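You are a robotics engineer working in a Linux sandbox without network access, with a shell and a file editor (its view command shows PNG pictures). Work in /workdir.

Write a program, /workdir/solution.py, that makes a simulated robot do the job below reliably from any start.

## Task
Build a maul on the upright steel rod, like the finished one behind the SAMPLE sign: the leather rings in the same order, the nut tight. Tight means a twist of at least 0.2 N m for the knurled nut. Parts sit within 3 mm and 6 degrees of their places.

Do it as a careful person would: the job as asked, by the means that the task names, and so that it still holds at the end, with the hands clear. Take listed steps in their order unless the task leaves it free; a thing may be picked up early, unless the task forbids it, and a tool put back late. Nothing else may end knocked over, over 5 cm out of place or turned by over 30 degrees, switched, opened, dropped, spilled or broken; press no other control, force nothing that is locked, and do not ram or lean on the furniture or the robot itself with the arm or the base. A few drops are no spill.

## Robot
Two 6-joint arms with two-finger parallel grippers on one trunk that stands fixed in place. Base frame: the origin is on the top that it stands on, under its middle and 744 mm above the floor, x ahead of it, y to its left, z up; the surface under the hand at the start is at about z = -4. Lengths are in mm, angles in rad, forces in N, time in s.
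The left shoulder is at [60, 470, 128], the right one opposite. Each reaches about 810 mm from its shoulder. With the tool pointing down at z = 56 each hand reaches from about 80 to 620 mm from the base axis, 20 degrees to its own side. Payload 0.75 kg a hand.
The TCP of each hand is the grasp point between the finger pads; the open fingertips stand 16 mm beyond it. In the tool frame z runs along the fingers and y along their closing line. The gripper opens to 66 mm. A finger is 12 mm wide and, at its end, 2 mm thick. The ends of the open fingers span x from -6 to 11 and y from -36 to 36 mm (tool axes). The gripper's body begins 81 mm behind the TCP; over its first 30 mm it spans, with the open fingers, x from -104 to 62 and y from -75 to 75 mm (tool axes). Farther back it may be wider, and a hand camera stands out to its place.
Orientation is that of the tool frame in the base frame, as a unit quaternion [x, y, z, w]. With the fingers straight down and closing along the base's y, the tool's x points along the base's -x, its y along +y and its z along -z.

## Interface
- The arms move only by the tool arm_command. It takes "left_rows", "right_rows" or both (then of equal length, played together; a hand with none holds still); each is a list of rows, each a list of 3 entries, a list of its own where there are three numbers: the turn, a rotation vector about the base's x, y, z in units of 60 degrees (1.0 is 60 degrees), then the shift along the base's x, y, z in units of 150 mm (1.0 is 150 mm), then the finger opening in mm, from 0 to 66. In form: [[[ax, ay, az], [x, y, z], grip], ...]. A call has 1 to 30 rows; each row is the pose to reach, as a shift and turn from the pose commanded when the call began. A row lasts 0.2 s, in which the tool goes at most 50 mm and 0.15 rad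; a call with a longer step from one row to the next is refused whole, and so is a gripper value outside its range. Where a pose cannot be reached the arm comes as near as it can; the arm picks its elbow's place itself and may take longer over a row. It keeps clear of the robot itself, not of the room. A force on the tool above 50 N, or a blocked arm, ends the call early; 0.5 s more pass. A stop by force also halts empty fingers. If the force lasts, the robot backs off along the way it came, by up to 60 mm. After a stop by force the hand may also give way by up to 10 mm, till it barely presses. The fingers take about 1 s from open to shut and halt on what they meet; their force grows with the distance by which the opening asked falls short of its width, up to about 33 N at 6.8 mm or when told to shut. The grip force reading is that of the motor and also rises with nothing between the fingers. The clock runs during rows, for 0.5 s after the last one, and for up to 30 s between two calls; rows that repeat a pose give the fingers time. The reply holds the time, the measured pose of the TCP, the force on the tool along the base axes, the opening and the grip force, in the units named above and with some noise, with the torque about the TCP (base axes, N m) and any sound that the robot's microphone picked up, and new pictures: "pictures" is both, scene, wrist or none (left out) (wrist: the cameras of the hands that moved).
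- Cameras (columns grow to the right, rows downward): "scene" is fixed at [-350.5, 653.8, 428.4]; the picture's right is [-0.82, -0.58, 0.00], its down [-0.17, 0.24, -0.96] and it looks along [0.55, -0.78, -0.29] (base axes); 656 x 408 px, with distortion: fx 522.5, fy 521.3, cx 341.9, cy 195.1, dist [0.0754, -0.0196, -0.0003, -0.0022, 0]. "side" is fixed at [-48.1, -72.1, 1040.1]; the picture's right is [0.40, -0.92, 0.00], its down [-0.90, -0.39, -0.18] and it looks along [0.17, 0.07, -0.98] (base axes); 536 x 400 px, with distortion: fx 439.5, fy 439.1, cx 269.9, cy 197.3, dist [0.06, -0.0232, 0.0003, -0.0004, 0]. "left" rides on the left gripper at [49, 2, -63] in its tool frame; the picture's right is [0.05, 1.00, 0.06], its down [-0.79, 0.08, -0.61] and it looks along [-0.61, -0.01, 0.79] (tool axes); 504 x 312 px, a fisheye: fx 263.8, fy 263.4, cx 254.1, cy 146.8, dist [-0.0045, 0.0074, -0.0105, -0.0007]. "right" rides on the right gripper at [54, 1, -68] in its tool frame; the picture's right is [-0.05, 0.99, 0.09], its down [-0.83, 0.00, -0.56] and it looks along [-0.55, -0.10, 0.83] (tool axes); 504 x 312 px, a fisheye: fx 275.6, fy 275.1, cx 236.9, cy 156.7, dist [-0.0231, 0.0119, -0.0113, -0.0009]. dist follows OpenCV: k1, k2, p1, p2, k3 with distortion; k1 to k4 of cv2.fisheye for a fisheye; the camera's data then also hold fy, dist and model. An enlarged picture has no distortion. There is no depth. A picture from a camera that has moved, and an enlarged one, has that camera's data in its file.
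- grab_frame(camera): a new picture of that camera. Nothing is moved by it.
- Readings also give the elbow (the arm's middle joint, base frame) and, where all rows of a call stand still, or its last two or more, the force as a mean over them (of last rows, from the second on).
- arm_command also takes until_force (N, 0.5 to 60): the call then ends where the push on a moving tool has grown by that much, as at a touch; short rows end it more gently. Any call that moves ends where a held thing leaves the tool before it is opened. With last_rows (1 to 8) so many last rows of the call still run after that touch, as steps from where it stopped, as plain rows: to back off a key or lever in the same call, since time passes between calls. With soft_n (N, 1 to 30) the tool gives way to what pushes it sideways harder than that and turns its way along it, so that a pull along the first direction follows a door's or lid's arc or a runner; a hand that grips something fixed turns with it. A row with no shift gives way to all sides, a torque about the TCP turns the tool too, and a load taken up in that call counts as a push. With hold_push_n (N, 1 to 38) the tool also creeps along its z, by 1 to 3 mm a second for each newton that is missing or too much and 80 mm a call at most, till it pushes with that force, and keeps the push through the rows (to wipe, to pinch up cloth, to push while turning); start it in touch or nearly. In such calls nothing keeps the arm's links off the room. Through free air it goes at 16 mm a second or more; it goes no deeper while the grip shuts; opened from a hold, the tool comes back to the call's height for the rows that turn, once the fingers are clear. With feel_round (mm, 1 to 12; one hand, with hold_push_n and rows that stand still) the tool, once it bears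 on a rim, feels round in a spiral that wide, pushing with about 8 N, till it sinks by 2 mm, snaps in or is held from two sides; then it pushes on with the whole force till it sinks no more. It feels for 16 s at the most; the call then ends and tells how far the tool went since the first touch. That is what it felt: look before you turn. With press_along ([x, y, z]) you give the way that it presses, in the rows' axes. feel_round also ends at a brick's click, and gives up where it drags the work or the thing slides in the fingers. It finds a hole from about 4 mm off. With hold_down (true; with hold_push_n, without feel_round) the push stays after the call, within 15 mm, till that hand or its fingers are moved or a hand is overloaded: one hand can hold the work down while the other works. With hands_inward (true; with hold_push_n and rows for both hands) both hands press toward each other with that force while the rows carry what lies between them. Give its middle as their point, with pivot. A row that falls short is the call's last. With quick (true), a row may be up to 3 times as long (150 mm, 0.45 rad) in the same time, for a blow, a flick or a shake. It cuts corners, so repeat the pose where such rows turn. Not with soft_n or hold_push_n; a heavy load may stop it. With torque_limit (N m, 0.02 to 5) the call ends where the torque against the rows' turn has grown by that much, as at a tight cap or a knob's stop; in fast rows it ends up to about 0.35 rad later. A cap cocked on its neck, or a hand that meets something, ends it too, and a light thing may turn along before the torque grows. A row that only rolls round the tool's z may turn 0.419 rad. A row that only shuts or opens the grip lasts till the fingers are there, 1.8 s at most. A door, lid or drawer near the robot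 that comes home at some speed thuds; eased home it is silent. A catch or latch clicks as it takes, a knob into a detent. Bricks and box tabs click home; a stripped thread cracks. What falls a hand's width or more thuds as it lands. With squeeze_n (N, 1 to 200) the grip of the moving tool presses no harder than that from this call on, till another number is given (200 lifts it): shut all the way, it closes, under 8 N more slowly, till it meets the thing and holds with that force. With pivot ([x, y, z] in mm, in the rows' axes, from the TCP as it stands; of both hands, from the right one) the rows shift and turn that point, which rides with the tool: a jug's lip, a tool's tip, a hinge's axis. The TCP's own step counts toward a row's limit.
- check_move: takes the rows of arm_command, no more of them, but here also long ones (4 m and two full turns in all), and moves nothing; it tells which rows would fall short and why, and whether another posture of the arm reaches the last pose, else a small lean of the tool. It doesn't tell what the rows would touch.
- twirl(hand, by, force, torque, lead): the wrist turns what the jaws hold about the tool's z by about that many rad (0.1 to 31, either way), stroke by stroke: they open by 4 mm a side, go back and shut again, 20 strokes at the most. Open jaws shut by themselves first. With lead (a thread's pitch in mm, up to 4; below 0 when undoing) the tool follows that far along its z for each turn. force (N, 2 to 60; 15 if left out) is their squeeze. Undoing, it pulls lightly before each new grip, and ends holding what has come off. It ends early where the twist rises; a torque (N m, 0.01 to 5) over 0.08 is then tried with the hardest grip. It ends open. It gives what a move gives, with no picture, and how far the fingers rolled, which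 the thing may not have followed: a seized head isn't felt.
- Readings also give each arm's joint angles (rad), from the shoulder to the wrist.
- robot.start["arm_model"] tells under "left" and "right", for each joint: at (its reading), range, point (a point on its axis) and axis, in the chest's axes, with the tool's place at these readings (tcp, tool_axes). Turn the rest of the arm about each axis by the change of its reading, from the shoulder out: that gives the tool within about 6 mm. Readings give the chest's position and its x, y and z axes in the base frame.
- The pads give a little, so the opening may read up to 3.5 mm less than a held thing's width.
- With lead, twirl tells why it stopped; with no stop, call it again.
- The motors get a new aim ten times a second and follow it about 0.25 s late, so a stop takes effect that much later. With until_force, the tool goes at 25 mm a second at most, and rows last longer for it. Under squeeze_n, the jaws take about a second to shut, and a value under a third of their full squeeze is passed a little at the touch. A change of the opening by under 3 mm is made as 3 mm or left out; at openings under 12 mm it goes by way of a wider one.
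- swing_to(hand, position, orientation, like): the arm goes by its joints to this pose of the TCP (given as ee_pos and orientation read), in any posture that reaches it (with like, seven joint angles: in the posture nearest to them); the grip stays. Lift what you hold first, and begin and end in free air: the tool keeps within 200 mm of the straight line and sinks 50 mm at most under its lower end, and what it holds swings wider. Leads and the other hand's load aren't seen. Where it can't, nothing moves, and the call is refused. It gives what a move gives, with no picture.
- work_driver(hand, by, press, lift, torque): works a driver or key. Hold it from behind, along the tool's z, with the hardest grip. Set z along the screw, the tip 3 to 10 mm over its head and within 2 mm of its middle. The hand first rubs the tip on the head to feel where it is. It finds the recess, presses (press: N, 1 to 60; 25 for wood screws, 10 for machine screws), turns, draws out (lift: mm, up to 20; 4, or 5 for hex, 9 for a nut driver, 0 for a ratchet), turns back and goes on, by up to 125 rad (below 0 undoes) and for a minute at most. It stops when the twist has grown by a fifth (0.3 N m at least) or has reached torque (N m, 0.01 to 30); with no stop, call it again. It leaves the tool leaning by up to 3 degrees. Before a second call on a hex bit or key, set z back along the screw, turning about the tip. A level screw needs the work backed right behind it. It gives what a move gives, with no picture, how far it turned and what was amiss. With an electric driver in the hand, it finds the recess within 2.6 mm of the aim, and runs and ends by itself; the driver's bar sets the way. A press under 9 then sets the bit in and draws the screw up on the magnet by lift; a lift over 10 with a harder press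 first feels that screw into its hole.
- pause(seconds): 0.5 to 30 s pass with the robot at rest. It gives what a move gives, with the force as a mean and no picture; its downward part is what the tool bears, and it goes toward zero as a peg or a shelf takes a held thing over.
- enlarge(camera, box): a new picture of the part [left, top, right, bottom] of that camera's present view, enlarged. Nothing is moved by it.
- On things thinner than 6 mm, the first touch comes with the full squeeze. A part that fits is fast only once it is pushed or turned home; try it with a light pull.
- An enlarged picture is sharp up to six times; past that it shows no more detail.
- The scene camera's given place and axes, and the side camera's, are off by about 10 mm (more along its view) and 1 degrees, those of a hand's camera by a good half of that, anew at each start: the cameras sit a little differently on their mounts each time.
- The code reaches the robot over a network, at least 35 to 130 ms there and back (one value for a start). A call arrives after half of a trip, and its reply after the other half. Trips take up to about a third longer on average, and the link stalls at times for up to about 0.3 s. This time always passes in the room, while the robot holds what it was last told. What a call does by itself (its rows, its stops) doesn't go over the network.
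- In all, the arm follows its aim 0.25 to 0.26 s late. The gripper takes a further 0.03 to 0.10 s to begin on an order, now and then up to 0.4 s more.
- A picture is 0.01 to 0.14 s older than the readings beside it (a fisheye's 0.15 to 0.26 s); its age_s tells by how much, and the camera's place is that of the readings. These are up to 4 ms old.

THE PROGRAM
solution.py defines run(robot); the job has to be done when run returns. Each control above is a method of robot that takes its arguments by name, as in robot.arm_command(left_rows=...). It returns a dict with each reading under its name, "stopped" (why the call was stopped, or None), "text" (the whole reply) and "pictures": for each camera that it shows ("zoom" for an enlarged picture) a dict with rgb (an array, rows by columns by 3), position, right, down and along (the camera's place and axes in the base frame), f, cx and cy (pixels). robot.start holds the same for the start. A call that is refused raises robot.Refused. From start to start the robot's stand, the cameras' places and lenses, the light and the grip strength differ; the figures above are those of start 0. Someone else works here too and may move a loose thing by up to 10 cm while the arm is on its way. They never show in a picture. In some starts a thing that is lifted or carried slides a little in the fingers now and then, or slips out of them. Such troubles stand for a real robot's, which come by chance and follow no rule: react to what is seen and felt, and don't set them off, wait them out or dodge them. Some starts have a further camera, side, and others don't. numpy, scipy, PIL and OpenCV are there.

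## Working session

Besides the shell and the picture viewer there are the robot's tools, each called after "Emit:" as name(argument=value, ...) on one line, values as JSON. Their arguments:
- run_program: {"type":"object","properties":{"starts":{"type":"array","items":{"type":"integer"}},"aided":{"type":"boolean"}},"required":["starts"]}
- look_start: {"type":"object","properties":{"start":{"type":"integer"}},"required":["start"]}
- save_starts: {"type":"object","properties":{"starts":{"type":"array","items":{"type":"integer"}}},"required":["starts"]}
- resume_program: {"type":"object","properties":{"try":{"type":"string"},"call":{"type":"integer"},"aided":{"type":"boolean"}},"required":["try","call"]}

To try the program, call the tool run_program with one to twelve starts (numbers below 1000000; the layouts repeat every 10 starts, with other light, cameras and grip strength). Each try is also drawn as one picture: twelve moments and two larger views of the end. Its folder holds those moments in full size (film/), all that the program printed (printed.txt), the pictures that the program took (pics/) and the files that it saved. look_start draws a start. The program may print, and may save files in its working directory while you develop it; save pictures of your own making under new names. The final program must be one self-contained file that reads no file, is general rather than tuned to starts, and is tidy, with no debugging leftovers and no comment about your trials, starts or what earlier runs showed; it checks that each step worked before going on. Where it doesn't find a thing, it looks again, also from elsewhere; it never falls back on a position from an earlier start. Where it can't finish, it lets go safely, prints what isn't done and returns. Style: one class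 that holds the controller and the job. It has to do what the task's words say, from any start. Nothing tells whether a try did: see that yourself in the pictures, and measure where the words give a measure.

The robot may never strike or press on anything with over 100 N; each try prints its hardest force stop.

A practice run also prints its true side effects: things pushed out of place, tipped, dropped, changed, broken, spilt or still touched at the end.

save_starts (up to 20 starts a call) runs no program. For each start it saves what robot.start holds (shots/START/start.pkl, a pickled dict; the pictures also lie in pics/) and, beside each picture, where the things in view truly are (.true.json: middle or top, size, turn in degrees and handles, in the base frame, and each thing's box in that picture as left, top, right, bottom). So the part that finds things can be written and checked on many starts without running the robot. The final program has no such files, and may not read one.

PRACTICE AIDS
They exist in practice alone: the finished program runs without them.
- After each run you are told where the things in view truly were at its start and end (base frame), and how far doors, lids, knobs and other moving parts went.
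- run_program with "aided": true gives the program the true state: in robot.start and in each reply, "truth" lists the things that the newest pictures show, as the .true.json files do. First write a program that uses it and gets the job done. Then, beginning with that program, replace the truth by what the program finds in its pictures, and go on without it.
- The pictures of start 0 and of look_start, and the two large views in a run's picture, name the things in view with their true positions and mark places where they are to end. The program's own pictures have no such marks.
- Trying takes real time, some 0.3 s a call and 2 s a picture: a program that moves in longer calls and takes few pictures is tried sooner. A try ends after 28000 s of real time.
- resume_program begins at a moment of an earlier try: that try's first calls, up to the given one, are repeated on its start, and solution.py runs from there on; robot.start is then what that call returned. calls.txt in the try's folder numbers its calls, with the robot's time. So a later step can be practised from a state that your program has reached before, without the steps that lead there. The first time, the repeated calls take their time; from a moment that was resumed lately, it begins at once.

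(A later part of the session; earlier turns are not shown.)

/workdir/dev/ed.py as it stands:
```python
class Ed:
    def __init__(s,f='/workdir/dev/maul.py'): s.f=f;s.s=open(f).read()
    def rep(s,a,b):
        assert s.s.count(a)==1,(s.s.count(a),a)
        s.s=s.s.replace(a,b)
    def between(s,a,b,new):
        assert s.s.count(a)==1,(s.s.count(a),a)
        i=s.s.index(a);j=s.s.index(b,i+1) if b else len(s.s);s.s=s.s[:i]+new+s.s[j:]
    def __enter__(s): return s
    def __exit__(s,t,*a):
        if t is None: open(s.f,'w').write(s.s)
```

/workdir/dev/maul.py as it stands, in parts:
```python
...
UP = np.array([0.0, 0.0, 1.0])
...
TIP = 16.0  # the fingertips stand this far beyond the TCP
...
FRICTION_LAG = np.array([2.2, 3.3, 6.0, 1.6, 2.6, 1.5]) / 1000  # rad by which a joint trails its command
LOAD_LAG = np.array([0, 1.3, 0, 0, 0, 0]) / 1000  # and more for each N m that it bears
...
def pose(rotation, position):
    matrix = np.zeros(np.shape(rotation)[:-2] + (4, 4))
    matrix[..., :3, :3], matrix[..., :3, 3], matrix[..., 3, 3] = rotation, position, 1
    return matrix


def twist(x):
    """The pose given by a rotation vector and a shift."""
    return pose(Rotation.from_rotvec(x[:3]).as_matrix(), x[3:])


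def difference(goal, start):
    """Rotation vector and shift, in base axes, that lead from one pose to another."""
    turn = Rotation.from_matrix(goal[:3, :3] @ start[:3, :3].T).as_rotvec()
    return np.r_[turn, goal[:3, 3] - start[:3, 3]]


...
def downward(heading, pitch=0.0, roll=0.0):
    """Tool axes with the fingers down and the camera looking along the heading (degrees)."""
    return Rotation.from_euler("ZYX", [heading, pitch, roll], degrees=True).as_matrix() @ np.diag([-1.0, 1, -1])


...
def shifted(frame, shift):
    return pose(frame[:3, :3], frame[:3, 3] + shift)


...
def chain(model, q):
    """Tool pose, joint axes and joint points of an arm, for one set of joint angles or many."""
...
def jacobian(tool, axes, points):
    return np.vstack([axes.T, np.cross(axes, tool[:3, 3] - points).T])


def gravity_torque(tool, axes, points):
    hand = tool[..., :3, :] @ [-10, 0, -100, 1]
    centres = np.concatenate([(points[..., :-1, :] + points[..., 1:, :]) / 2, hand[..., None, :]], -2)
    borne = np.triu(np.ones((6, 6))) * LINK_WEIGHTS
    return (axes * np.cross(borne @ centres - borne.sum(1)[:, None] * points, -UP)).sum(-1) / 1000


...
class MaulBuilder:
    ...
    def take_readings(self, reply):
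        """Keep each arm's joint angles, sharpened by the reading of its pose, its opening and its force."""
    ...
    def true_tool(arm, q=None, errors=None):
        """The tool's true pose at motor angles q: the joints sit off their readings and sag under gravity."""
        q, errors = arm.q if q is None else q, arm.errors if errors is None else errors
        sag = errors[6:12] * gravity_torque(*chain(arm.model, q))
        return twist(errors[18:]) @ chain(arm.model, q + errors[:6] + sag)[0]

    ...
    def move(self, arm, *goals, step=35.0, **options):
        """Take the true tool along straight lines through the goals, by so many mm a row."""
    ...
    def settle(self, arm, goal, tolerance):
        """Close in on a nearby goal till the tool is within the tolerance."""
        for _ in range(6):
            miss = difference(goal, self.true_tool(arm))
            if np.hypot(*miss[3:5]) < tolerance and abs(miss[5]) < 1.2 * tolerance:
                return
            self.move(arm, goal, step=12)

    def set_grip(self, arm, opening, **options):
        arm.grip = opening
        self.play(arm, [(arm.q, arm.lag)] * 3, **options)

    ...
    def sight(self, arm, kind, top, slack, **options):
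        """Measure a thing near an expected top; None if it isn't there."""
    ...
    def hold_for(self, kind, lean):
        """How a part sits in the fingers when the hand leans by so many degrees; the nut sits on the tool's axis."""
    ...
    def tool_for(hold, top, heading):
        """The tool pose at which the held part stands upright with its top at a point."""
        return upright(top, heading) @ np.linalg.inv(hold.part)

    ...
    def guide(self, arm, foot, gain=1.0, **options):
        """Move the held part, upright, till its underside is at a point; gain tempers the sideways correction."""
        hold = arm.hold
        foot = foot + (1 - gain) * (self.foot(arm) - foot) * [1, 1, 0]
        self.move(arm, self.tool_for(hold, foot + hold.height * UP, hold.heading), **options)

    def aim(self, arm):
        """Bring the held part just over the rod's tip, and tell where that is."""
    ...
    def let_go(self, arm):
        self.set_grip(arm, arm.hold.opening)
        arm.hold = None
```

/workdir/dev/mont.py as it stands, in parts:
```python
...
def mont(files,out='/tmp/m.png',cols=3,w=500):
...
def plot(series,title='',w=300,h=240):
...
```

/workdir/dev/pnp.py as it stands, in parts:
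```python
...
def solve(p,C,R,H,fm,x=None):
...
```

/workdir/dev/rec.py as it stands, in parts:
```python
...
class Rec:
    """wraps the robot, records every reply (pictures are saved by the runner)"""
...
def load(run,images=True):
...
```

```bash
cd /workdir && cat > dev/cmd.py.txt <<'E'
import sys;sys.path.insert(0,'dev')
from maul import *
from rec import *
from mont import *
run=sys.argv[1]
cs=load(run,False)
class R: start=cs[0]['reply']
b=MaulBuilder(R)
ims=[]
for a in b.arms:
    b.take_readings(R.start)
    C=chain(a.model,a.q)[0];C[:3,:3]=downward(0)
    D=[];G=[];N=[]
    for c in cs[1:]:
        rows=c['args'].get(a.name+'_rows')
        if not rows: continue
        b.take_readings(c['reply'])
        r=rows[-1];C=pose(Rotation.from_rotvec(np.array(r[0])*np.radians(60)).as_matrix()@C[:3,:3],C[:3,3]+np.array(r[1])*150)
        L=chain(a.model,a.q);d=np.linalg.solve(jacobian(*L),difference(C,L[0]))
        D.append(d*1000);G.append(gravity_torque(*L));N.append(c['n'])
    D=np.array(D);G=np.array(G)
    ims+=[plot([(np.arange(len(D)),D[:,k])],'%s j%d'%(a.name,k)) for k in range(6)]
    ims+=[plot([(G[:,k],D[:,k])],'%s j%d vs G'%(a.name,k)) for k in range(6)]
mont(ims,cols=6,w=300)
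E
python3 dev/cmd.py.txt runs/012_start9
```

```text
(no output)
```

View /tmp/m.png

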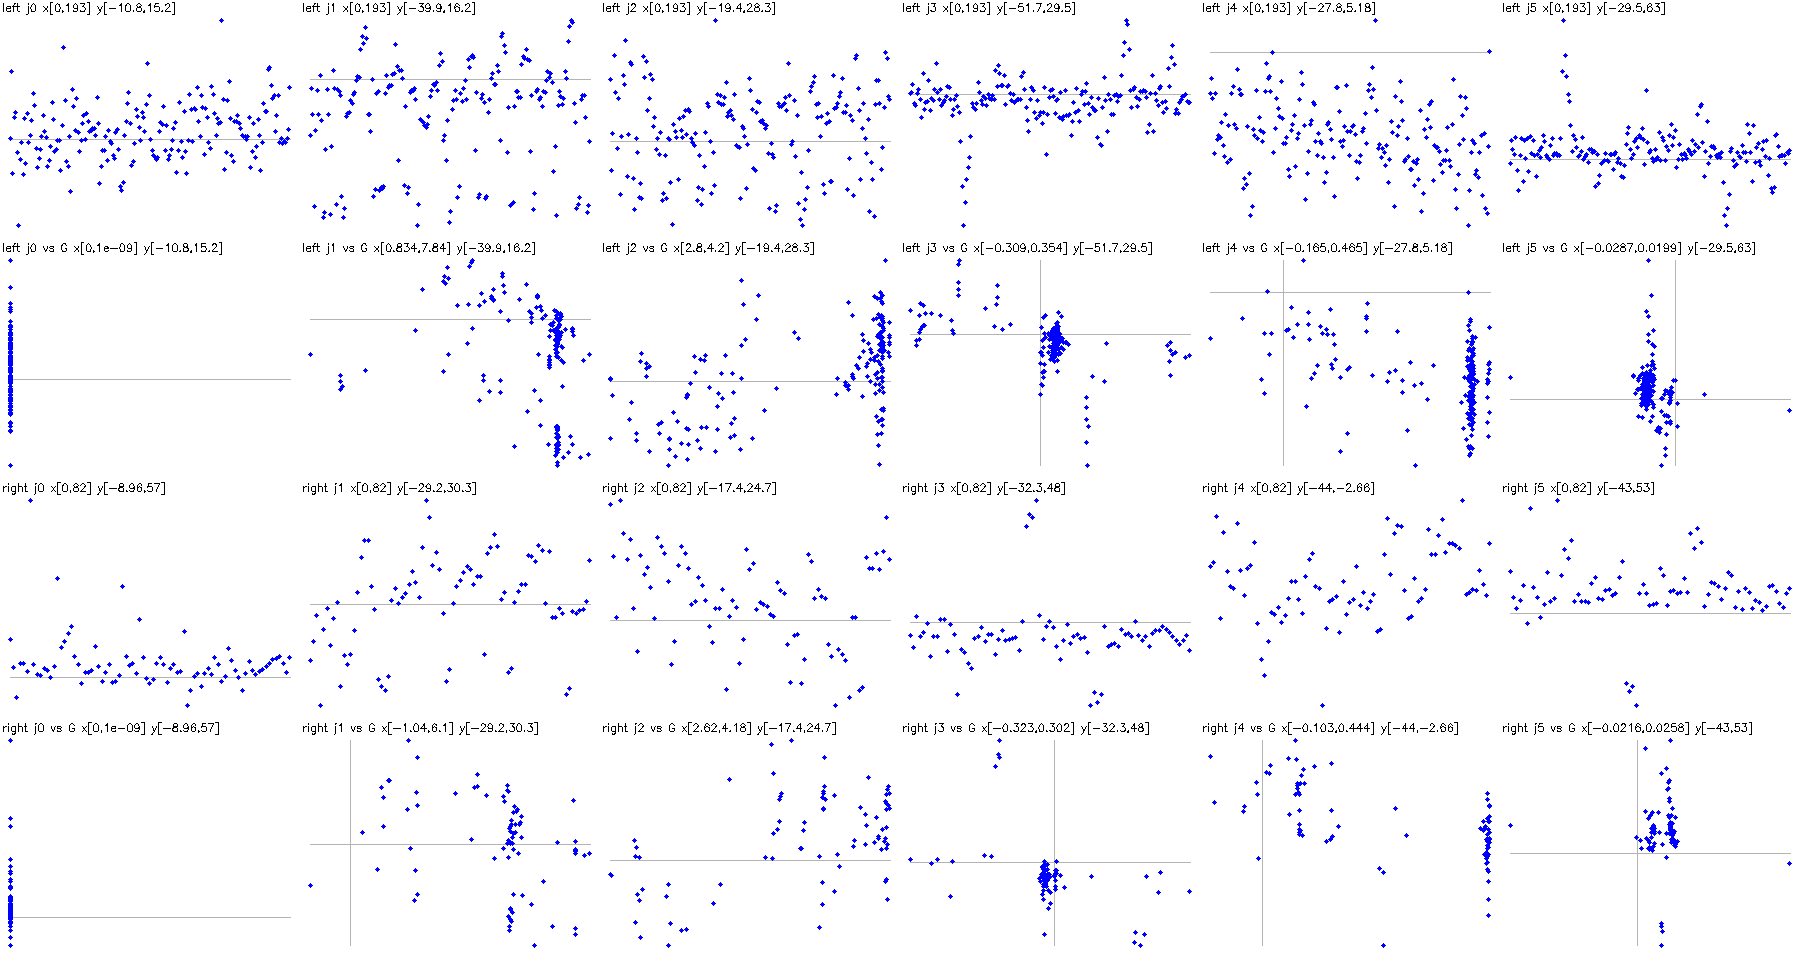

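```bash
cd /workdir && cat dev/lag.py; cat > dev/cmd2.py <<'E'
import sys;sys.path.insert(0,'dev')
from maul import *
from rec import *
from mont import *
run=sys.argv[1]
cs=load(run,False)
class R: start=cs[0]['reply']
b=MaulBuilder(R)
ims=[]
for a in b.arms:
    b.take_readings(R.start)
    C=chain(a.model,a.q)[0];C0=C.copy();q0=a.q.copy();q=a.q.copy()
    Q=[];A=[];G=[];idx=[];obs=[];F=[]
    for c in cs[1:]:
        rows=c['args'].get(a.name+'_rows')
        if not rows: continue
        for r in rows:
            Cr=pose(Rotation.from_rotvec(np.array(r[0])*np.radians(60)).as_matrix()@C[:3,:3],C[:3,3]+np.array(r[1])*150)
            for _ in range(4):
                L=chain(a.model,q);J=jacobian(*L);q=q+np.linalg.solve(J,difference(Cr,L[0]))
            M=np.eye(6);M[:3,:3]=Cr[:3,:3]
            Q.append(q);A.append(np.linalg.solve(J,M));G.append(gravity_torque(*L))
        C=Cr;b.take_readings(c['reply']);idx.append(len(Q)-1);obs.append(a.q);F.append(a.force)
    Q,A,G,obs,F=map(np.array,(Q,A,G,obs,F))
    def sim(x):
        off=x[:6]*[1e-3,1e-3,1e-3,1,1,1];cmd=Q+A@off+G*x[6:12]/1000+x[24:30]/1000;lag=(np.abs(x[12:18])+np.abs(x[18:24]*G))/1000
        q=q0;out=np.empty_like(Q)
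        for i in range(len(Q)): q=out[i]=np.minimum(np.maximum(q,cmd[i]-lag[i]),cmd[i]+lag[i])
        return (obs-out[idx])*1000
    x0=np.r_[np.zeros(12),FRICTION_LAG*1000,LOAD_LAG*1000+.1,np.zeros(6)]
    pr=np.r_[[20]*6,5,5,5,50,50,5,[3]*6,[1]*6,[float(sys.argv[2])]*6]
    x=least_squares(lambda x:np.r_[sim(x).ravel(),(x-x0)/pr],x0,loss='soft_l1',f_scale=2,max_nfev=25).x
    e=sim(x);print(a.name,'off',x[:6],'\n sag',x[6:12],'\n fr',x[12:18],'\n load',x[18:24],'\n const',x[24:],'\n mad',np.median(abs(e),0)*1.48,'ac',[round(np.corrcoef(e[1:,k],e[:-1,k])[0,1],2) for k in range(6)])
    print(' start cmd vs down',difference(C0@twist(np.r_[x[:3]/1000,0,0,0]),pose(downward(0),0))[:3]*1000)
    E=np.array([jacobian(*chain(a.model,q))@d for q,d in zip(obs,e)])*[1,1,1,1e-3,1e-3,1e-3];print(' task mad',np.median(abs(E),0)*1.48,'ac',[round(np.corrcoef(E[1:,k],E[:-1,k])[0,1],2) for k in range(6)])
    ims+=[plot([(np.arange(len(e)),e[:,k])],'%s j%d'%(a.name,k)) for k in range(6)]
    ims+=[plot([(np.arange(len(e)),E[:,k])],'%s task %d'%(a.name,k)) for k in range(6)]
mont(ims,cols=6,w=260)
E
python3 dev/cmd2.py runs/012_start9 0.1
```

```text
import sys; sys.path.insert(0,'/workdir/dev')
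from maul import *
from rec import *
from mont import *
P=[[] for _ in range(12)]
for ri,run in enumerate(sys.argv[1:]):
  C=load(run,False);b=MaulBuilder(Record(start=C[0]['reply']))
  for a in b.arms:
    b.take_readings(C[0]['reply']);T=chain(a.model,a.q)[0];T0=T.copy();D=[]
    for c in C[1:]:
        q0=a.q;b.take_readings(c['reply']);rows=c['args'].get(a.name+'_rows')
        if not rows:continue
        if 'short' in c['reply']['text'] or c['reply']['stopped']: print(run,a.name,c['n'],c['reply']['text'][:300])
        Ts=[T]+[pose(Rotation.from_rotvec(np.array(r[0])*np.pi/3).as_matrix()@T[:3,:3],T[:3,3]+np.array(r[1])*150) for r in rows];T=Ts[-1]
        qc=b.joints_for(a,T);qp=b.joints_for(a,Ts[max(-len(Ts),-3)])
        if qc is None or qp is None: continue
        e=np.zeros(24);e[6:12]=1e-4;J=jacobian(*chain(a.model,a.q));tq=np.linalg.solve(J,difference(b.true_tool(a,a.q,e),b.true_tool(a)))*1e4
        M=np.eye(6);M[:3,:3]=T[:3,:3]
        D.append((qc-a.q,qc-qp,tq,np.linalg.solve(J,M),c['n']))
    D=D[1:]
    L,d,tq,M,n=map(np.array,zip(*D))
    def res(x):
        return ((L+M@x[:6]-np.tanh(d/.003)*x[6:12]-tq*x[12:18])/.002).ravel()
    x=least_squares(res,np.zeros(18),loss='soft_l1').x
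    print(run,a.name,'off',x[:3]*1e3,x[3:6],'fric',x[6:12]*1e3,'sag',x[13:17]*1e3,'rms',(res(x).reshape(-1,6)*2).std(0))
    L=L+M@x[:6]
    for j in range(6):
        P[j].append((np.sign(d[:,j])*np.sqrt(abs(d[:,j])),L[:,j]*1e3));P[6+j].append((tq[:,j].round(3),L[:,j]*1e3))
mont([plot(p) for p in P],cols=6,w=300)
left off [ -0.22 -14.22   0.22   0.08   0.3    3.78] 
 sag [0.   2.91 2.5  8.35 5.97 0.02] 
 fr [2.17 6.74 1.38 2.05 2.6  2.68] 
 load [ 0.1   1.02 -1.78  1.2  -0.    0.07] 
 const [ 0.02 -0.02  0.02 -0.25 -0.42  0.  ] 
 mad [2.07 3.02 3.89 4.31 4.13 4.37] ac [np.float64(0.24), np.float64(0.54), np.float64(0.35), np.float64(0.13), np.float64(0.31), np.float64(0.07)]
 start cmd vs down [-1.43 -0.88 -0.9 ]
 task mad [2.96 2.53 2.23 0.66 0.79 1.15] ac [np.float64(0.33), np.float64(0.24), np.float64(0.04), np.float64(0.25), np.float64(0.48), np.float64(0.41)]
right off [-11.07 -11.95   2.13   0.31  -0.61   4.46] 
 sag [ 0.    2.89  2.16  8.44 19.34  0.18] 
 fr [ 2.28  2.44 -0.05  2.78  1.88  3.17] 
 load [ 0.1   1.87  2.11 -0.54  2.76  0.16] 
 const [0.64 0.15 0.07 0.04 0.03 0.  ] 
 mad [2.69 2.96 4.35 3.38 4.47 4.81] ac [np.float64(-0.03), np.float64(0.35), np.float64(0.49), np.float64(-0.26), np.float64(0.3), np.float64(-0.34)]
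 start cmd vs down [ 3.83 -3.3   3.68]
 task mad [3.2  2.17 2.86 0.68 0.92 1.27] ac [np.float64(0.4), np.float64(0.13), np.float64(0.02), np.float64(0.27), np.float64(0.46), np.float64(0.58)]
```

View /tmp/m.png

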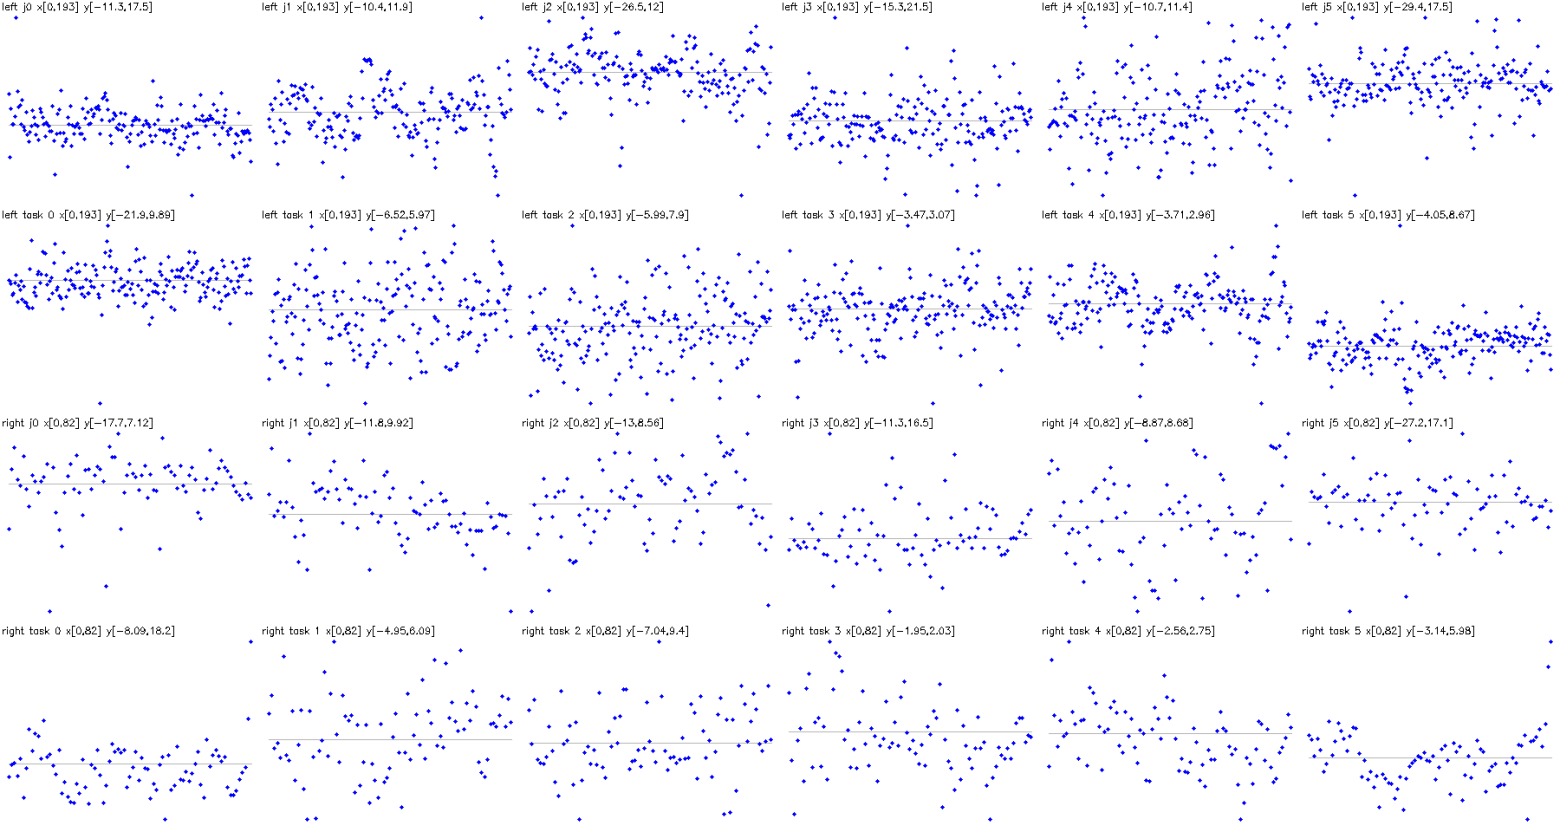

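```bash
cd /workdir/dev && cp maul.py maul_v1.bak && python3 - <<'E'
from ed import Ed
with Ed() as e:
    e.rep('''SQUEEZE = 20.0  # N
''','''MOTOR_SAG = np.array([0, 2.9, 2.4, 8, 8, 0]) / 1000  # rad by which a motor gives way to each N m of weight
SQUEEZE = 20.0  # N
PITCH = 1.5
ROLL_RANGE = 2.8  # rad, either way
TIGHT = 0.4  # N m
''')
    e.rep('''    return FRICTION_LAG + LOAD_LAG * np.abs(gravity_torque(*chain(model, q)))
''','''    return FRICTION_LAG + LOAD_LAG * np.abs(gravity_torque(*chain(model, q)))


def command_for(model, q, lag=0.0):
    """The pose to command so that the soft joints come to rest at q, trailing by the given lag."""
    return chain(model, q + lag - MOTOR_SAG * gravity_torque(*chain(model, q)))[0]
''')
    e.rep('''        self.take_readings(robot.start)
''','''        self.take_readings(robot.start)
        for arm in self.arms:
            arm.command = command_for(arm.model, arm.q)
''')
    e.between('    def play(self','    def move(self','''    def send(self, arm, commands, **options):
        """Command a pose for each row. Tells why the call was stopped, if it was."""
        steps = [difference(command, arm.command) for command in commands]
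        rows = [[(step[:3] / np.radians(60)).tolist(), (step[3:] / 150).tolist(), float(arm.grip)] for step in steps]
        reply = self.take_readings(self.robot.arm_command(**{arm.name + "_rows": rows}, **options))
        arm.command = command_for(arm.model, arm.q, arm.lag) if reply["stopped"] else commands[-1]
        return reply["stopped"]

    def play(self, arm, course, pressing=False, **options):
        """Send the arm along a course of joint angles, each with its lag. In free air, learn from where it ends."""
        arm.lag = course[-1][1]
        if stop := self.send(arm, command_for(arm.model, *np.swapaxes(course, 0, 1)), **options):
            raise RuntimeError(f"the {arm.name} hand was stopped: {stop}")
        if not pressing:
            turn, shift = np.split(difference(command_for(arm.model, arm.q, arm.lag), arm.command), 2)
            arm.command = pose(Rotation.from_rotvec(0.3 * turn).as_matrix() @ arm.command[:3, :3],
                               arm.command[:3, 3] + 0.65 * shift)

    def relax(self, arm):
        """Stay where the arm is, but stop pushing against friction or the work."""
        self.play(arm, [(arm.q, np.zeros(6))] * 2, pressing=True)

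    def roll(self, arm, angle, pace=0.4, lead=0.0, **options):
        """Turn the hand about its own axis, advancing by the lead for each turn. Tells why it was stopped."""
        angles = np.linspace(0, angle, int(abs(angle) / pace) + 2)[1:]
        screws = [twist([0, 0, turned, 0, 0, lead * turned / (2 * np.pi)]) for turned in (*angles, angle)]
        return self.send(arm, arm.command @ screws, **options)

''')
    e.rep('''        self.play(arm, [(arm.q, arm.lag)] * 3, **options)
''','''        self.send(arm, [arm.command] * 3, **options)
''')
    e.rep('''            arm.force = np.array(reply.get(arm.name + "_mean force", reply[arm.name + "_ft_force"]))
''','''            arm.force = np.array(reply.get(arm.name + "_mean force", reply[arm.name + "_ft_force"]))
            arm.twist = -read[:3, 2] @ reply[arm.name + "_ft_torque"]
''')
    e.between('    def guide(self','    def aim(self','''    def guide(self, arm, foot, **options):
        """Move the held part, upright, till its underside is at a point."""
        self.move(arm, self.tool_for(arm.hold, foot + arm.hold.height * UP, arm.hold.heading), **options)

''')
    e.rep("tip + gap * UP, 1.0 if gap > 5 else 0.7, step=5)","tip + gap * UP, step=5)")
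    e.rep("tip - 8 * UP, 0.7, step=1.5)","tip - 8 * UP, step=1.5, pressing=True)")
    e.rep("np.r_[tip[:2], height], 0.7, step=5)","np.r_[tip[:2], height], step=5)")
    e.rep('''    def let_go(self, arm):
''','''    def let_go(self, arm):
        self.relax(arm)
''')
E
cd /workdir && cat > solution.py <<'E'
import sys; sys.path.insert(0,'/workdir/dev')
from dbg import *
def run(robot):
    b,tip=pickle.load(open('/workdir/runs/012_start9/state.pkl','rb'));b.robot=Rec(robot);os.makedirs('ov',exist_ok=True)
    b.take_readings(robot.start);a=b.arms[1];h=a.hold
    for x in b.arms: x.command=command_for(x.model,x.q,x.lag)
    def nut(): return [(t['name'][-5:],t['centre'],t['yaw'],t['tilt']) for t in b.robot.grab_frame(camera=a.name)['truth'] if 'nut' in t['name'] or 'rod' in t['name']]
    def roll(angle,*x,**k):
        p=b.true_tool(a)[:3,3];t=time.time();q=a.q.copy();s=b.roll(a,angle,*x,**k)
        b.L('roll %.2f got %.2f'%(angle,a.q[5]-q[5]),'d',b.true_tool(a)[:3,3]-p,'dq',((a.q-q)[:5]*1000).round(),'F',a.force,'T %.2f'%a.twist,a.opening,'%.0fs'%(time.time()-t));return s
    def regrip(q6,sq):
        top=(b.true_tool(a)@h.part)[:3,3];a.hold=h;p=b.true_tool(a)[:3,3]
        b.let_go(a);b.L('let go',b.true_tool(a)[:3,3]-p,'q6',a.q[5]);roll(q6-a.q[5])
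        f=b.sight(a,'nut',np.r_[tip[:2],top[2]],5,sizes=np.arange(.92,1.09,.04));b.L('top-tip',f.top-tip,nut())
        T=b.true_tool(a);h.part=shifted(b.hold_for('nut',0).part,[0,0,2]);b.settle(a,b.tool_for(h,f.top,np.degrees(np.arctan2(-T[1,0],-T[0,0]))),1.)
        b.set_grip(a,0,squeeze_n=sq)
        b.move(a,shifted(b.true_tool(a),-.7*UP),pressing=True)
    try:
        b.guide(a,tip-6*UP,step=1.5,pressing=True)
        for i in range(12):
            if roll(2.8-a.q[5],.4,PITCH,torque_limit=.15):break
            regrip(-2.8,15)
        regrip(-1,200)
        for i in range(14): roll(.06,.03)
        regrip(-1,200)
        b.L(roll(1.,.04,torque_limit=.4))
        a.hold=h;b.let_go(a);b.L(nut())
        b.move(a,shifted(b.true_tool(a),50*UP))
    except Exception: b.L(traceback.format_exc())
E
```

```text
(no output)
```

Emit:
resume_program(try="012_start9", call=590, aided=true)

```text
start 9: the program ran to its end; ended at 788 s after 110 calls; force stops 0; side effects: none; picture: runs/015_start9/film.png
truly, at the start (base frame, mm): maul head middle [163.0, -272.0, 35.0], turned 85.0 degrees; brass collar middle [93.0, -241.0, 10.0], turned 23.0 degrees; black leather ring middle [221.0, 50.0, 8.0], turned -17.0 degrees; tan leather ring middle [285.0, 111.0, 8.0], turned 114.0 degrees; undyed leather ring middle [144.0, 56.0, 8.0], turned -114.0 degrees; undyed leather ring middle [127.0, -8.0, 8.0], turned 106.0 degrees; tan leather ring middle [178.0, 123.0, 8.0], turned -167.0 degrees; black leather ring middle [262.0, -18.0, 8.0], turned -145.0 degrees; tan leather ring middle [276.0, 48.0, 8.0], turned 152.0 degrees; tan leather ring middle [207.0, -1.0, 8.0], turned 5.0 degrees; black leather ring middle [228.0, 105.0, 8.0], turned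 -71.0 degrees; steel pommel middle [82.0, -168.0, 7.0], turned -139.0 degrees; knurled nut middle [154.0, -204.0, 10.0], turned -36.0 degrees; finished maul middle [259.0, -164.0, 104.0], turned -104.0 degrees; glue bottle middle [353.0, -375.0, 82.0], turned 158.0 degrees; maul rod middle [134.0, -76.0, 103.0], turned -104.0 degrees
truly, at the end (base frame, mm): maul head middle [134.0, -76.0, 43.0], turned 99.0 degrees; brass collar middle [133.0, -75.0, 82.0], turned -5.0 degrees; black leather ring middle [133.0, -76.0, 146.0], turned -42.0 degrees; tan leather ring middle [133.0, -76.0, 156.0], turned 105.0 degrees; undyed leather ring middle [134.0, -76.0, 125.0], turned -122.0 degrees; undyed leather ring middle [133.0, -76.0, 115.0], turned 147.0 degrees; tan leather ring middle [134.0, -76.0, 105.0], turned 159.0 degrees; black leather ring middle [134.0, -75.0, 95.0], turned -122.0 degrees; tan leather ring middle [133.0, -76.0, 136.0], turned 78.0 degrees; tan leather ring middle [134.0, -75.0, 166.0], turned -22.0 degrees; black leather ring middle [133.0, -76.0, 177.0], turned -92.0 degrees; steel pommel middle [134.0, -76.0, 186.0], turned -137.0 degrees; knurled nut middle [134.0, -76.0, 197.0], turned 62.0 degrees; maul rod middle [134.0, -76.0, 103.0], turned -107.0 degrees; finished maul middle [259.0, -165.0, 104.0], turned -104.0 degrees; maul job board middle [197.0, -92.0, 9.0], turned -104.0 degrees
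```

```bash
cd /workdir && cat $(ls -d runs/* | tail -1)/dbg.txt | cut -c1-260
```

```text
     guide -6:(-0.1 1.3 3.2|11)
[2 627] roll 2.72 got 2.72 d [-0.55  0.78 -0.7 ] dq [  3.  -2.   5.  -4. -10.] F [ 1.4 -0.4  5.9] T -0.01 24.8 13s
[4 629] let go [-0.1  -0.27  0.07] q6 2.802737782489869
[5 633] roll -5.60 got -5.59 d [-0.2   0.38 -0.31] dq [ 1. -0.  2. -0. -3.] F [ 0.3 -1.3 -1.1] T -0.03 37.8 2s
[6 633]  sight regrip nut OK d [-0.27  0.08  0.21] sup 0.84 seen 1.00 score 0.54 tilt 0.0
[7 633] top-tip [-0.27  0.08 10.79] [('d nut', [133.0, -76.0, 206.0], -169.0, 0), ('l rod', [133.0, -76.0, 103.0], -105.0, 0)]
[9 636]  settle 2 [-0.25  0.47  0.71] F [0.7 6.3 1.2]
[12 642] roll 5.60 got 5.59 d [ 0.27 -1.02 -1.11] dq [ -1.  -9.  15.  -0. -15.] F [1.8 5.6 4.6] T 0.06 24.8 21s
[14 645] let go [ 0.05 -0.02 -0.  ] q6 2.800338076359845
[15 649] roll -5.60 got -5.60 d [-0.68 -1.23 -3.07] dq [-1.  0. 10.  5. -3.] F [ 0.6 -1.2 -2.2] T -0.03 37.8 2s
[16 649]  sight regrip nut OK d [-0.04 -0.18 -0.13] sup 0.85 seen 1.00 score 0.56 tilt 0.0
[17 649] top-tip [-0.04 -0.18 10.23] [('d nut', [134.0, -76.0, 205.0], -130.0, 0), ('l rod', [134.0, -76.0, 103.0], -107.0, 0)]
[19 651]  settle 2 [-0.34  0.06 -0.9 ] F [-0.7 -4.5 -2.4]
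[22 658] roll 5.60 got 5.59 d [ 0.43 -0.3  -1.34] dq [ 0.  1.  3. -3. -1.] F [-1.5 -4.5  3. ] T 0.03 24.6 22s
[24 660] let go [ 0.17 -0.53  0.14] q6 2.7912690472274306
[25 664] roll -5.59 got -5.59 d [ 0.3  -0.39  1.41] dq [-2.  0. -5.  2.  7.] F [-0.5 -0.8 -0.3] T -0.02 37.8 2s
[26 664]  sight regrip nut OK d [0.1  0.   1.08] sup 0.84 seen 1.00 score 0.52 tilt 0.0
[27 664] top-tip [0.1  0.   8.34] [('d nut', [134.0, -76.0, 203.0], -90.0, 0), ('l rod', [134.0, -76.0, 103.0], -107.0, 0)]
[27 664]  settle 0 [ 0.58 -0.48  0.47] F [-0.5 -0.8 -0.3]
[30 671] roll 5.60 got 5.60 d [-0.05 -0.42 -1.18] dq [ 1. -2.  6. -2. -5.] F [-0.3  1.4  0.9] T 0.01 24.6 20s
[32 673] let go [ 0.41 -0.71  0.01] q6 2.796033825097374
[33 677] roll -5.60 got -5.60 d [ 0.08 -0.06  0.39] dq [-1. -0. -1.  2.  2.] F [ 0.5 -1.3 -0.3] T 0.02 37.8 2s
[34 677]  sight regrip nut OK d [ 0.05  0.07 -0.54] sup 0.83 seen 1.00 score 0.53 tilt 0.0
[35 677] top-tip [0.05 0.07 7.1 ] [('d nut', [134.0, -76.0, 202.0], -50.0, 0), ('l rod', [134.0, -76.0, 103.0], -107.0, 0)]
[35 677]  settle 0 [ 0.62 -0.67  0.95] F [ 0.5 -1.3 -0.3]
[38 684] roll 5.60 got 5.60 d [-0.37  0.87 -1.28] dq [ 2.  0.  4. -3. -8.] F [-0.3 -1.8  1.1] T 0.05 24.6 22s
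[40 686] let go [-0.24 -0.56  0.07] q6 2.7958153094408202
[41 690] roll -5.60 got -5.60 d [ 1.56  0.07 -0.06] dq [-5.  0.  0.  2. -2.] F [ 0.2  0.4 -0.4] T 0.03 37.8 2s
[42 690]  sight regrip nut OK d [ 0.21  0.07 -0.91] sup 0.91 seen 1.00 score 0.55 tilt 0.0
[43 690] top-tip [0.21 0.07 5.88] [('d nut', [134.0, -76.0, 201.0], -10.0, 0), ('l rod', [134.0, -76.0, 103.0], -107.0, 0)]
[44 691]  settle 1 [ 0.13  0.72 -0.09] F [1.8 5.8 1.7]
[47 698] roll 5.60 got 5.60 d [-0.42 -0.68 -1.16] dq [ 2. -4.  9. -2. -8.] F [ 0.3  2.1 -0.5] T 0.05 24.6 29s
[49 700] let go [ 0.06 -0.64  0.22] q6 2.7958638304553687
[50 704] roll -5.60 got -5.60 d [ 0.91 -0.04  0.53] dq [-3.  0. -2.  1.  2.] F [-0.3 -2.5 -1.7] T 0.02 37.8 2s
[51 704]  sight regrip nut OK d [0.27 0.15 0.06] sup 0.87 seen 1.00 score 0.53 tilt 0.0
[52 704] top-tip [0.27 0.15 4.71] [('d nut', [134.0, -76.0, 200.0], 29.0, 0), ('l rod', [134.0, -76.0, 103.0], -107.0, 0)]
[53 705]  settle 1 [-0.37  0.42  0.03] F [-0.1 -2.1  0.3]
[56 712] roll 5.60 got 5.59 d [ 0.15 -0.76 -1.6 ] dq [-1.  2.  3.  0.  1.] F [-1.2 -4.2  1.3] T 0.03 24.8 21s
[58 715] let go [ 0.31 -1.24 -0.07] q6 2.793507739400065
[59 718] roll -5.59 got -5.59 d [ 0.84  0.06 -0.12] dq [-2. -0.  1.  1. -1.] F [-0.9 -2.3 -2. ] T -0.02 37.8 2s
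[60 718]  sight regrip nut OK d [0.08 0.12 0.21] sup 0.87 seen 1.00 score 0.53 tilt 0.0
[61 718] top-tip [0.08 0.12 3.35] [('d nut', [134.0, -76.0, 199.0], 69.0, 0), ('l rod', [134.0, -76.0, 103.0], -107.0, 0)]
[62 720]  settle 1 [ 0.83 -0.48 -0.45] F [1.4 3.6 0.9]
[65 726] roll 5.59 got 5.58 d [-0.68 -0.58 -1.14] dq [  2.  -7.  12.  -2. -12.] F [1.3 3.5 0.4] T 0.08 24.8 17s
[67 728] let go [0.01 0.   0.  ] q6 2.790642384482138
[68 732] roll -5.59 got -5.59 d [ 0.5  -1.02  1.02] dq [-2. -1. -2.  0.  7.] F [ 0.2 -0.1  0. ] T 0.01 37.8 2s
[69 732]  sight regrip nut OK d [ 0.18 -0.1   0.11] sup 0.90 seen 1.00 score 0.51 tilt 0.0
[70 732] top-tip [ 0.18 -0.1   2.26] [('d nut', [134.0, -76.0, 197.0], 111.0, 0), ('l rod', [134.0, -76.0, 103.0], -107.0, 0)]
[71 734]  settle 1 [0.48 0.08 1.05] F [ 0.  -4.3 -2.3]
[74 738] STOPPED stopped in row 4 (right hand): the torque grew by the amount asked; the commanded pose is now the measured one
[74 738] TEXT stopped in row 4 (right hand): the torque grew by the amount asked; the commanded pose is now the measured one
[74 738] roll 5.60 got 1.00 d [ 1.65  0.4  -1.43] dq [-3.  3. -0. -1. -2.] F [ 0.9 -0.2  0.9] T -0.08 24.8 10s
[76 741] let go [-1.4  -0.14  0.13] q6 -1.8148628985967175
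[77 742] roll 0.81 got 0.82 d [-0.68 -0.33 -0.03] dq [ 4. -0. -0. -4.  2.] F [ 0.5  0.4 -1.1] T -0.01 37.8 1s
[78 742]  sight regrip nut OK d [-0.04  0.41  0.14] sup 0.89 seen 1.00 score 0.52 tilt 0.0
[79 742] top-tip [-0.04  0.41  1.96] [('d nut', [134.0, -76.0, 197.0], 92.0, 0), ('l rod', [134.0, -76.0, 103.0], -103.0, 0)]
[79 742]  settle 0 [ 0.63 -0.61 -0.04] F [ 0.5  0.4 -1.1]
[82 746] roll 0.06 got 0.04 d [-0.26 -0.23  0.03] dq [ 0.  0. -0.  0.  2.] F [1.8 2.2 0.4] T 0.02 24.6 5s
[83 748] roll 0.06 got 0.05 d [-0.13 -0.02 -0.03] dq [ 1.  0. -0. -2.  0.] F [1.1 3.  0.7] T 0.17 24.6 5s
[84 749] roll 0.06 got 0.05 d [-0.15  0.01  0.01] dq [ 1. -0.  0. -0. -0.] F [0.1 0.9 0.4] T 0.22 24.6 5s
[85 751] roll 0.06 got 0.06 d [-0.3  -0.06  0.06] dq [ 0. -0.  0.  1.  0.] F [0.9 1.9 0.7] T 0.28 24.6 5s
[86 752] roll 0.06 got 0.06 d [-0.37  0.1   0.02] dq [ 2. -0. -0. -2. -0.] F [1.8 4.3 0.7] T 0.28 24.6 5s
[87 754] roll 0.06 got 0.06 d [-0.07 -0.12 -0.41] dq [ 0.  0.  1. -0.  0.] F [0.8 2.7 0. ] T 0.27 24.6 5s
[88 755] roll 0.06 got 0.07 d [-0.26  0.04  0.02] dq [ 1. -0.  0.  0. -0.] F [ 0.8  1.3 -0.4] T 0.22 24.6 5s
[89 756] roll 0.06 got 0.06 d [-0.04 -0.02  0.05] dq [ 0. -0. -0.  0.  0.] F [1.4 2.4 0.3] T 0.20 24.6 5s
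[90 758] roll 0.06 got 0.07 d [-0.01 -0.09  0.04] dq [ 0. -1.  1. -1. -0.] F [0.8 0.6 0.2] T 0.10 24.6 5s
[91 759] roll 0.06 got 0.05 d [-0.01 -0.02 -0.03] dq [-0.  0. -0.  0.  0.] F [1.1 0.5 0.6] T 0.18 24.3 5s
[92 760] roll 0.06 got 0.05 d [ 0.    0.14 -0.07] dq [-0.  1. -0.  0. -0.] F [1.  0.6 0.5] T 0.18 24.3 5s
[93 762] roll 0.06 got 0.06 d [ 0.05 -0.22  0.17] dq [ 1. -0. -0. -2.  1.] F [ 0.4  0.  -0.5] T 0.22 24.3 5s
[94 763] roll 0.06 got 0.05 d [ 0.02  0.01 -0.06] dq [-0.  0. -0.  0.  1.] F [1.1 2.3 0.6] T 0.30 24.3 5s
[95 764] roll 0.06 got 0.07 d [-0.34 -0.1   0.07] dq [ 1. -1.  0. -1.  0.] F [ 0.4 -2.3  1. ] T 0.26 24.0 6s
[97 767] let go [-2.32  0.27  0.09] q6 -0.20786211163452437
[98 768] roll -0.79 got -0.79 d [-0.23  0.55  1.22] dq [-0.  0. -4.  2.  2.] F [0.5 3.6 0. ] T -0.01 38.1 1s
[99 768]  sight regrip nut OK d [-0.15  0.28 -0.21] sup 0.88 seen 1.00 score 0.52 tilt 0.0
[100 768] top-tip [-0.15  0.28  1.86] [('d nut', [134.0, -76.0, 197.0], 70.0, 0), ('l rod', [134.0, -76.0, 103.0], -106.0, 0)]
[103 772]  settle 3 [0.27 0.19 0.93] F [-1.2 -4.5 -2.1]
[106 784] roll 1.00 got 0.96 d [ 0.43  0.63 -1.35] dq [  1.  -3.   8.  -3. -13.] F [1.4 2.3 3.8] T 0.33 24.3 40s
[106 784] None
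[109 787] [('d nut', [134.0, -76.0, 197.0], 62.0, 0), ('l rod', [134.0, -76.0, 103.0], -107.0, 0)]
```

```bash
cd /workdir && python3 - <<'E'
import sys;sys.path.insert(0,'dev')
from rec import *
cs=load('runs/015_start9',False)
for c in cs[62:]:
    r=c['reply']
    if 'right_opening' in r: print(c['n'],r['right_opening'],r['right_grip_force'],r['right_ft_torque'],{k:v for k,v in c['args'].items() if 'rows' not in k},end=' | ')
print(cs[109]['reply']['truth'][-4:])
print([t for t in cs[109]['reply']['truth'] if 'nut' in t['name']])
print(cs[106]['reply'].keys())
E
python3 dev/mont.py 5 240 runs/015_start9/ov/*.png
```

```text
62 37.8 0.1 [-0.08, 0.04, 0.02] {} | 63 24.8 15.7 [0.18, -0.07, 0.03] {'squeeze_n': 15} | 64 24.8 15.9 [0.13, -0.07, 0.01] {} | 65 24.8 16.2 [0.0, 0.0, 0.08] {'torque_limit': 0.15} | 66 24.8 15.4 [-0.02, -0.02, 0.02] {} | 67 37.8 0.1 [-0.01, -0.03, -0.05] {} | 68 37.8 0.1 [-0.03, 0.04, 0.01] {} | 71 37.8 0.0 [0.06, -0.05, 0.03] {} | 72 25.1 12.5 [-0.04, -0.14, 0.0] {'squeeze_n': 15} | 73 25.1 13.1 [-0.2, 0.04, 0.02] {} | 74 24.8 14.2 [0.22, 0.0, -0.09] {'torque_limit': 0.15} | 75 24.6 14.2 [0.02, -0.07, -0.02] {} | 76 37.8 0.1 [-0.14, -0.01, 0.0] {} | 77 37.8 0.2 [0.06, 0.02, -0.01] {} | 80 24.6 33.5 [-0.1, -0.02, -0.02] {'squeeze_n': 200} | 81 24.6 33.1 [-0.2, 0.1, -0.06] {} | 82 24.6 33.4 [0.09, -0.04, 0.02] {} | 83 24.6 33.1 [0.04, -0.06, 0.17] {} | 84 24.6 33.5 [0.14, -0.01, 0.22] {} | 85 24.6 33.1 [0.13, 0.02, 0.28] {} | 86 24.6 33.3 [0.12, 0.01, 0.28] {} | 87 24.6 32.9 [0.13, 0.01, 0.27] {} | 88 24.6 33.0 [0.09, 0.04, 0.22] {} | 89 24.6 32.8 [0.15, -0.04, 0.19] {} | 90 24.6 33.1 [0.16, -0.02, 0.1] {} | 91 24.3 33.1 [0.16, -0.04, 0.17] {} | 92 24.3 33.1 [0.03, -0.02, 0.18] {} | 93 24.3 32.9 [0.17, 0.05, 0.22] {} | 94 24.3 32.8 [0.02, 0.02, 0.3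] {} | 95 24.0 33.3 [0.14, -0.02, 0.26] {} | 96 24.3 33.2 [0.11, 0.01, -0.08] {} | 97 38.1 0.0 [0.16, -0.02, -0.05] {} | 98 38.1 0.1 [-0.11, -0.04, -0.01] {} | 101 38.1 0.0 [-0.12, -0.05, -0.03] {} | 102 38.1 0.1 [-0.07, -0.01, 0.01] {} | 103 38.1 0.0 [0.07, 0.02, -0.01] {} | 104 24.0 32.9 [0.05, -0.04, -0.03] {'squeeze_n': 200} | 105 24.3 33.3 [-0.18, 0.04, -0.03] {} | 106 24.3 33.3 [-0.1, -0.1, 0.33] {'torque_limit': 0.4} | 107 24.3 33.1 [-0.2, 0.09, -0.02] {} | 108 38.1 0.0 [-0.11, -0.01, 0.0] {} | 110 38.1 0.0 [0.12, -0.06, -0.03] {} | [{'name': 'knurled nut', 'centre': [134.0, -76.0, 197.0], 'size': [26.0, 26.0, 14.0], 'yaw': 62.0, 'tilt': 0, 'foot_top_z': [190.0, 204.0]}, {'name': 'maul rod', 'centre': [134.0, -76.0, 103.0], 'size': [28.0, 32.0, 200.0], 'yaw': -107.0, 'tilt': 0, 'foot_top_z': [3.0, 203.0]}, {'name': 'finished maul', 'centre': [259.0, -165.0, 104.0], 'size': [50.0, 50.0, 203.0], 'yaw': -104.0, 'tilt': 0, 'foot_top_z': [3.0, 206.0]}, {'name': 'maul job board', 'centre': [197.0, -92.0, 9.0], 'size': [523.0, 215.0, 29.0], 'yaw': -104.0, 'tilt': 0, 'foot_top_z': [-6.0, 23.0]}]
[{'name': 'knurled nut', 'centre': [134.0, -76.0, 197.0], 'size': [26.0, 26.0, 14.0], 'yaw': 62.0, 'tilt': 0, 'foot_top_z': [190.0, 204.0]}]
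dict_keys(['stopped', 'text', 'time', 'left_ee_pos', 'left_orientation', 'left_ft_force', 'left_ft_torque', 'left_opening', 'left_grip_force', 'left_joint angles', 'left_elbow', 'right_ee_pos', 'right_orientation', 'right_ft_force', 'right_ft_torque', 'right_opening', 'right_grip_force', 'right_joint angles', 'right_elbow', "right joints allow a turn about the tool's z of", 'chest position', 'chest axes', 'truth', 'pictures'])
```

View /tmp/m.png

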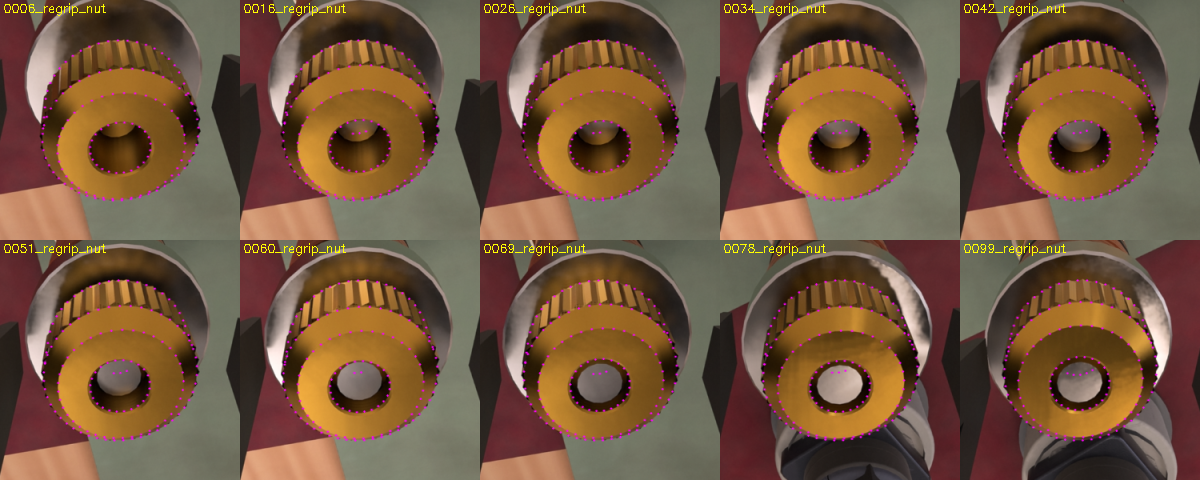

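```bash
cd /workdir && sed -n '662,672p' runs/015_start9/calls.txt | cut -c1-120; cat > solution.py <<'E'
import sys; sys.path.insert(0,'/workdir/dev')
from dbg import *
def run(robot):
    b,tip=pickle.load(open('/workdir/runs/012_start9/state.pkl','rb'));b.robot=Rec(robot);os.makedirs('ov',exist_ok=True)
    b.take_readings(robot.start);a=b.arms[1];h=a.hold;a.grip=h.opening
    for x in b.arms: x.lag=np.zeros(6);x.command=command_for(x.model,x.q,x.lag)
    def nut(): return [(t['name'][-5:],t['centre'],t['yaw'],t['tilt']) for t in b.robot.grab_frame(camera=a.name)['truth'] if 'nut' in t['name'] or 'rod' in t['name'] or 'pommel' in t['name']]
    def regrip(q6,sq,depth,x=.5):
        a.hold=h;b.let_go(a);b.roll(a,q6-a.q[5])
        f=b.sight(a,'nut',tip+2*UP,5,sizes=np.arange(.92,1.09,.04));b.L('top-tip',f.top-tip,nut())
        T=b.true_tool(a);h.part=pose(b.hold_for('nut',0).part[:3,:3],[x,0,TIP-depth]);b.settle(a,b.tool_for(h,f.top,np.degrees(np.arctan2(-T[1,0],-T[0,0]))),.8)
        b.set_grip(a,0,squeeze_n=sq)
    def steps(n,d):
        o=[]
        for i in range(n): b.roll(a,d,.06);o.append(a.twist)
        b.L('twists',np.array(o),a.opening)
    try:
        regrip(-1,200,12.5);steps(8,.1)
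        regrip(-1,200,12.5,3);steps(8,.1)
        regrip(-1,200,12,1.5)
        r=b.take_readings(b.robot.twirl(hand='right',by=1.,force=30,torque=.5,lead=1.5));a.lag=np.zeros(6);a.command=command_for(a.model,a.q)
        regrip(0,200,12,1.5);steps(8,-.05)
        a.hold=h;b.let_go(a);b.L(nut())
        b.move(a,shifted(b.true_tool(a),50*UP))
    except Exception: b.L(traceback.format_exc())
E
```

```text
662 735.4 s arm_command
663 736.6 s arm_command
664 738.4 s arm_command
665 739.4 s arm_command
666 740.8 s arm_command
667 742.2 s arm_command
668 742.3 s enlarge
669 742.4 s grab_frame
670 744.0 s arm_command
671 745.1 s arm_command
672 746.5 s arm_command
```

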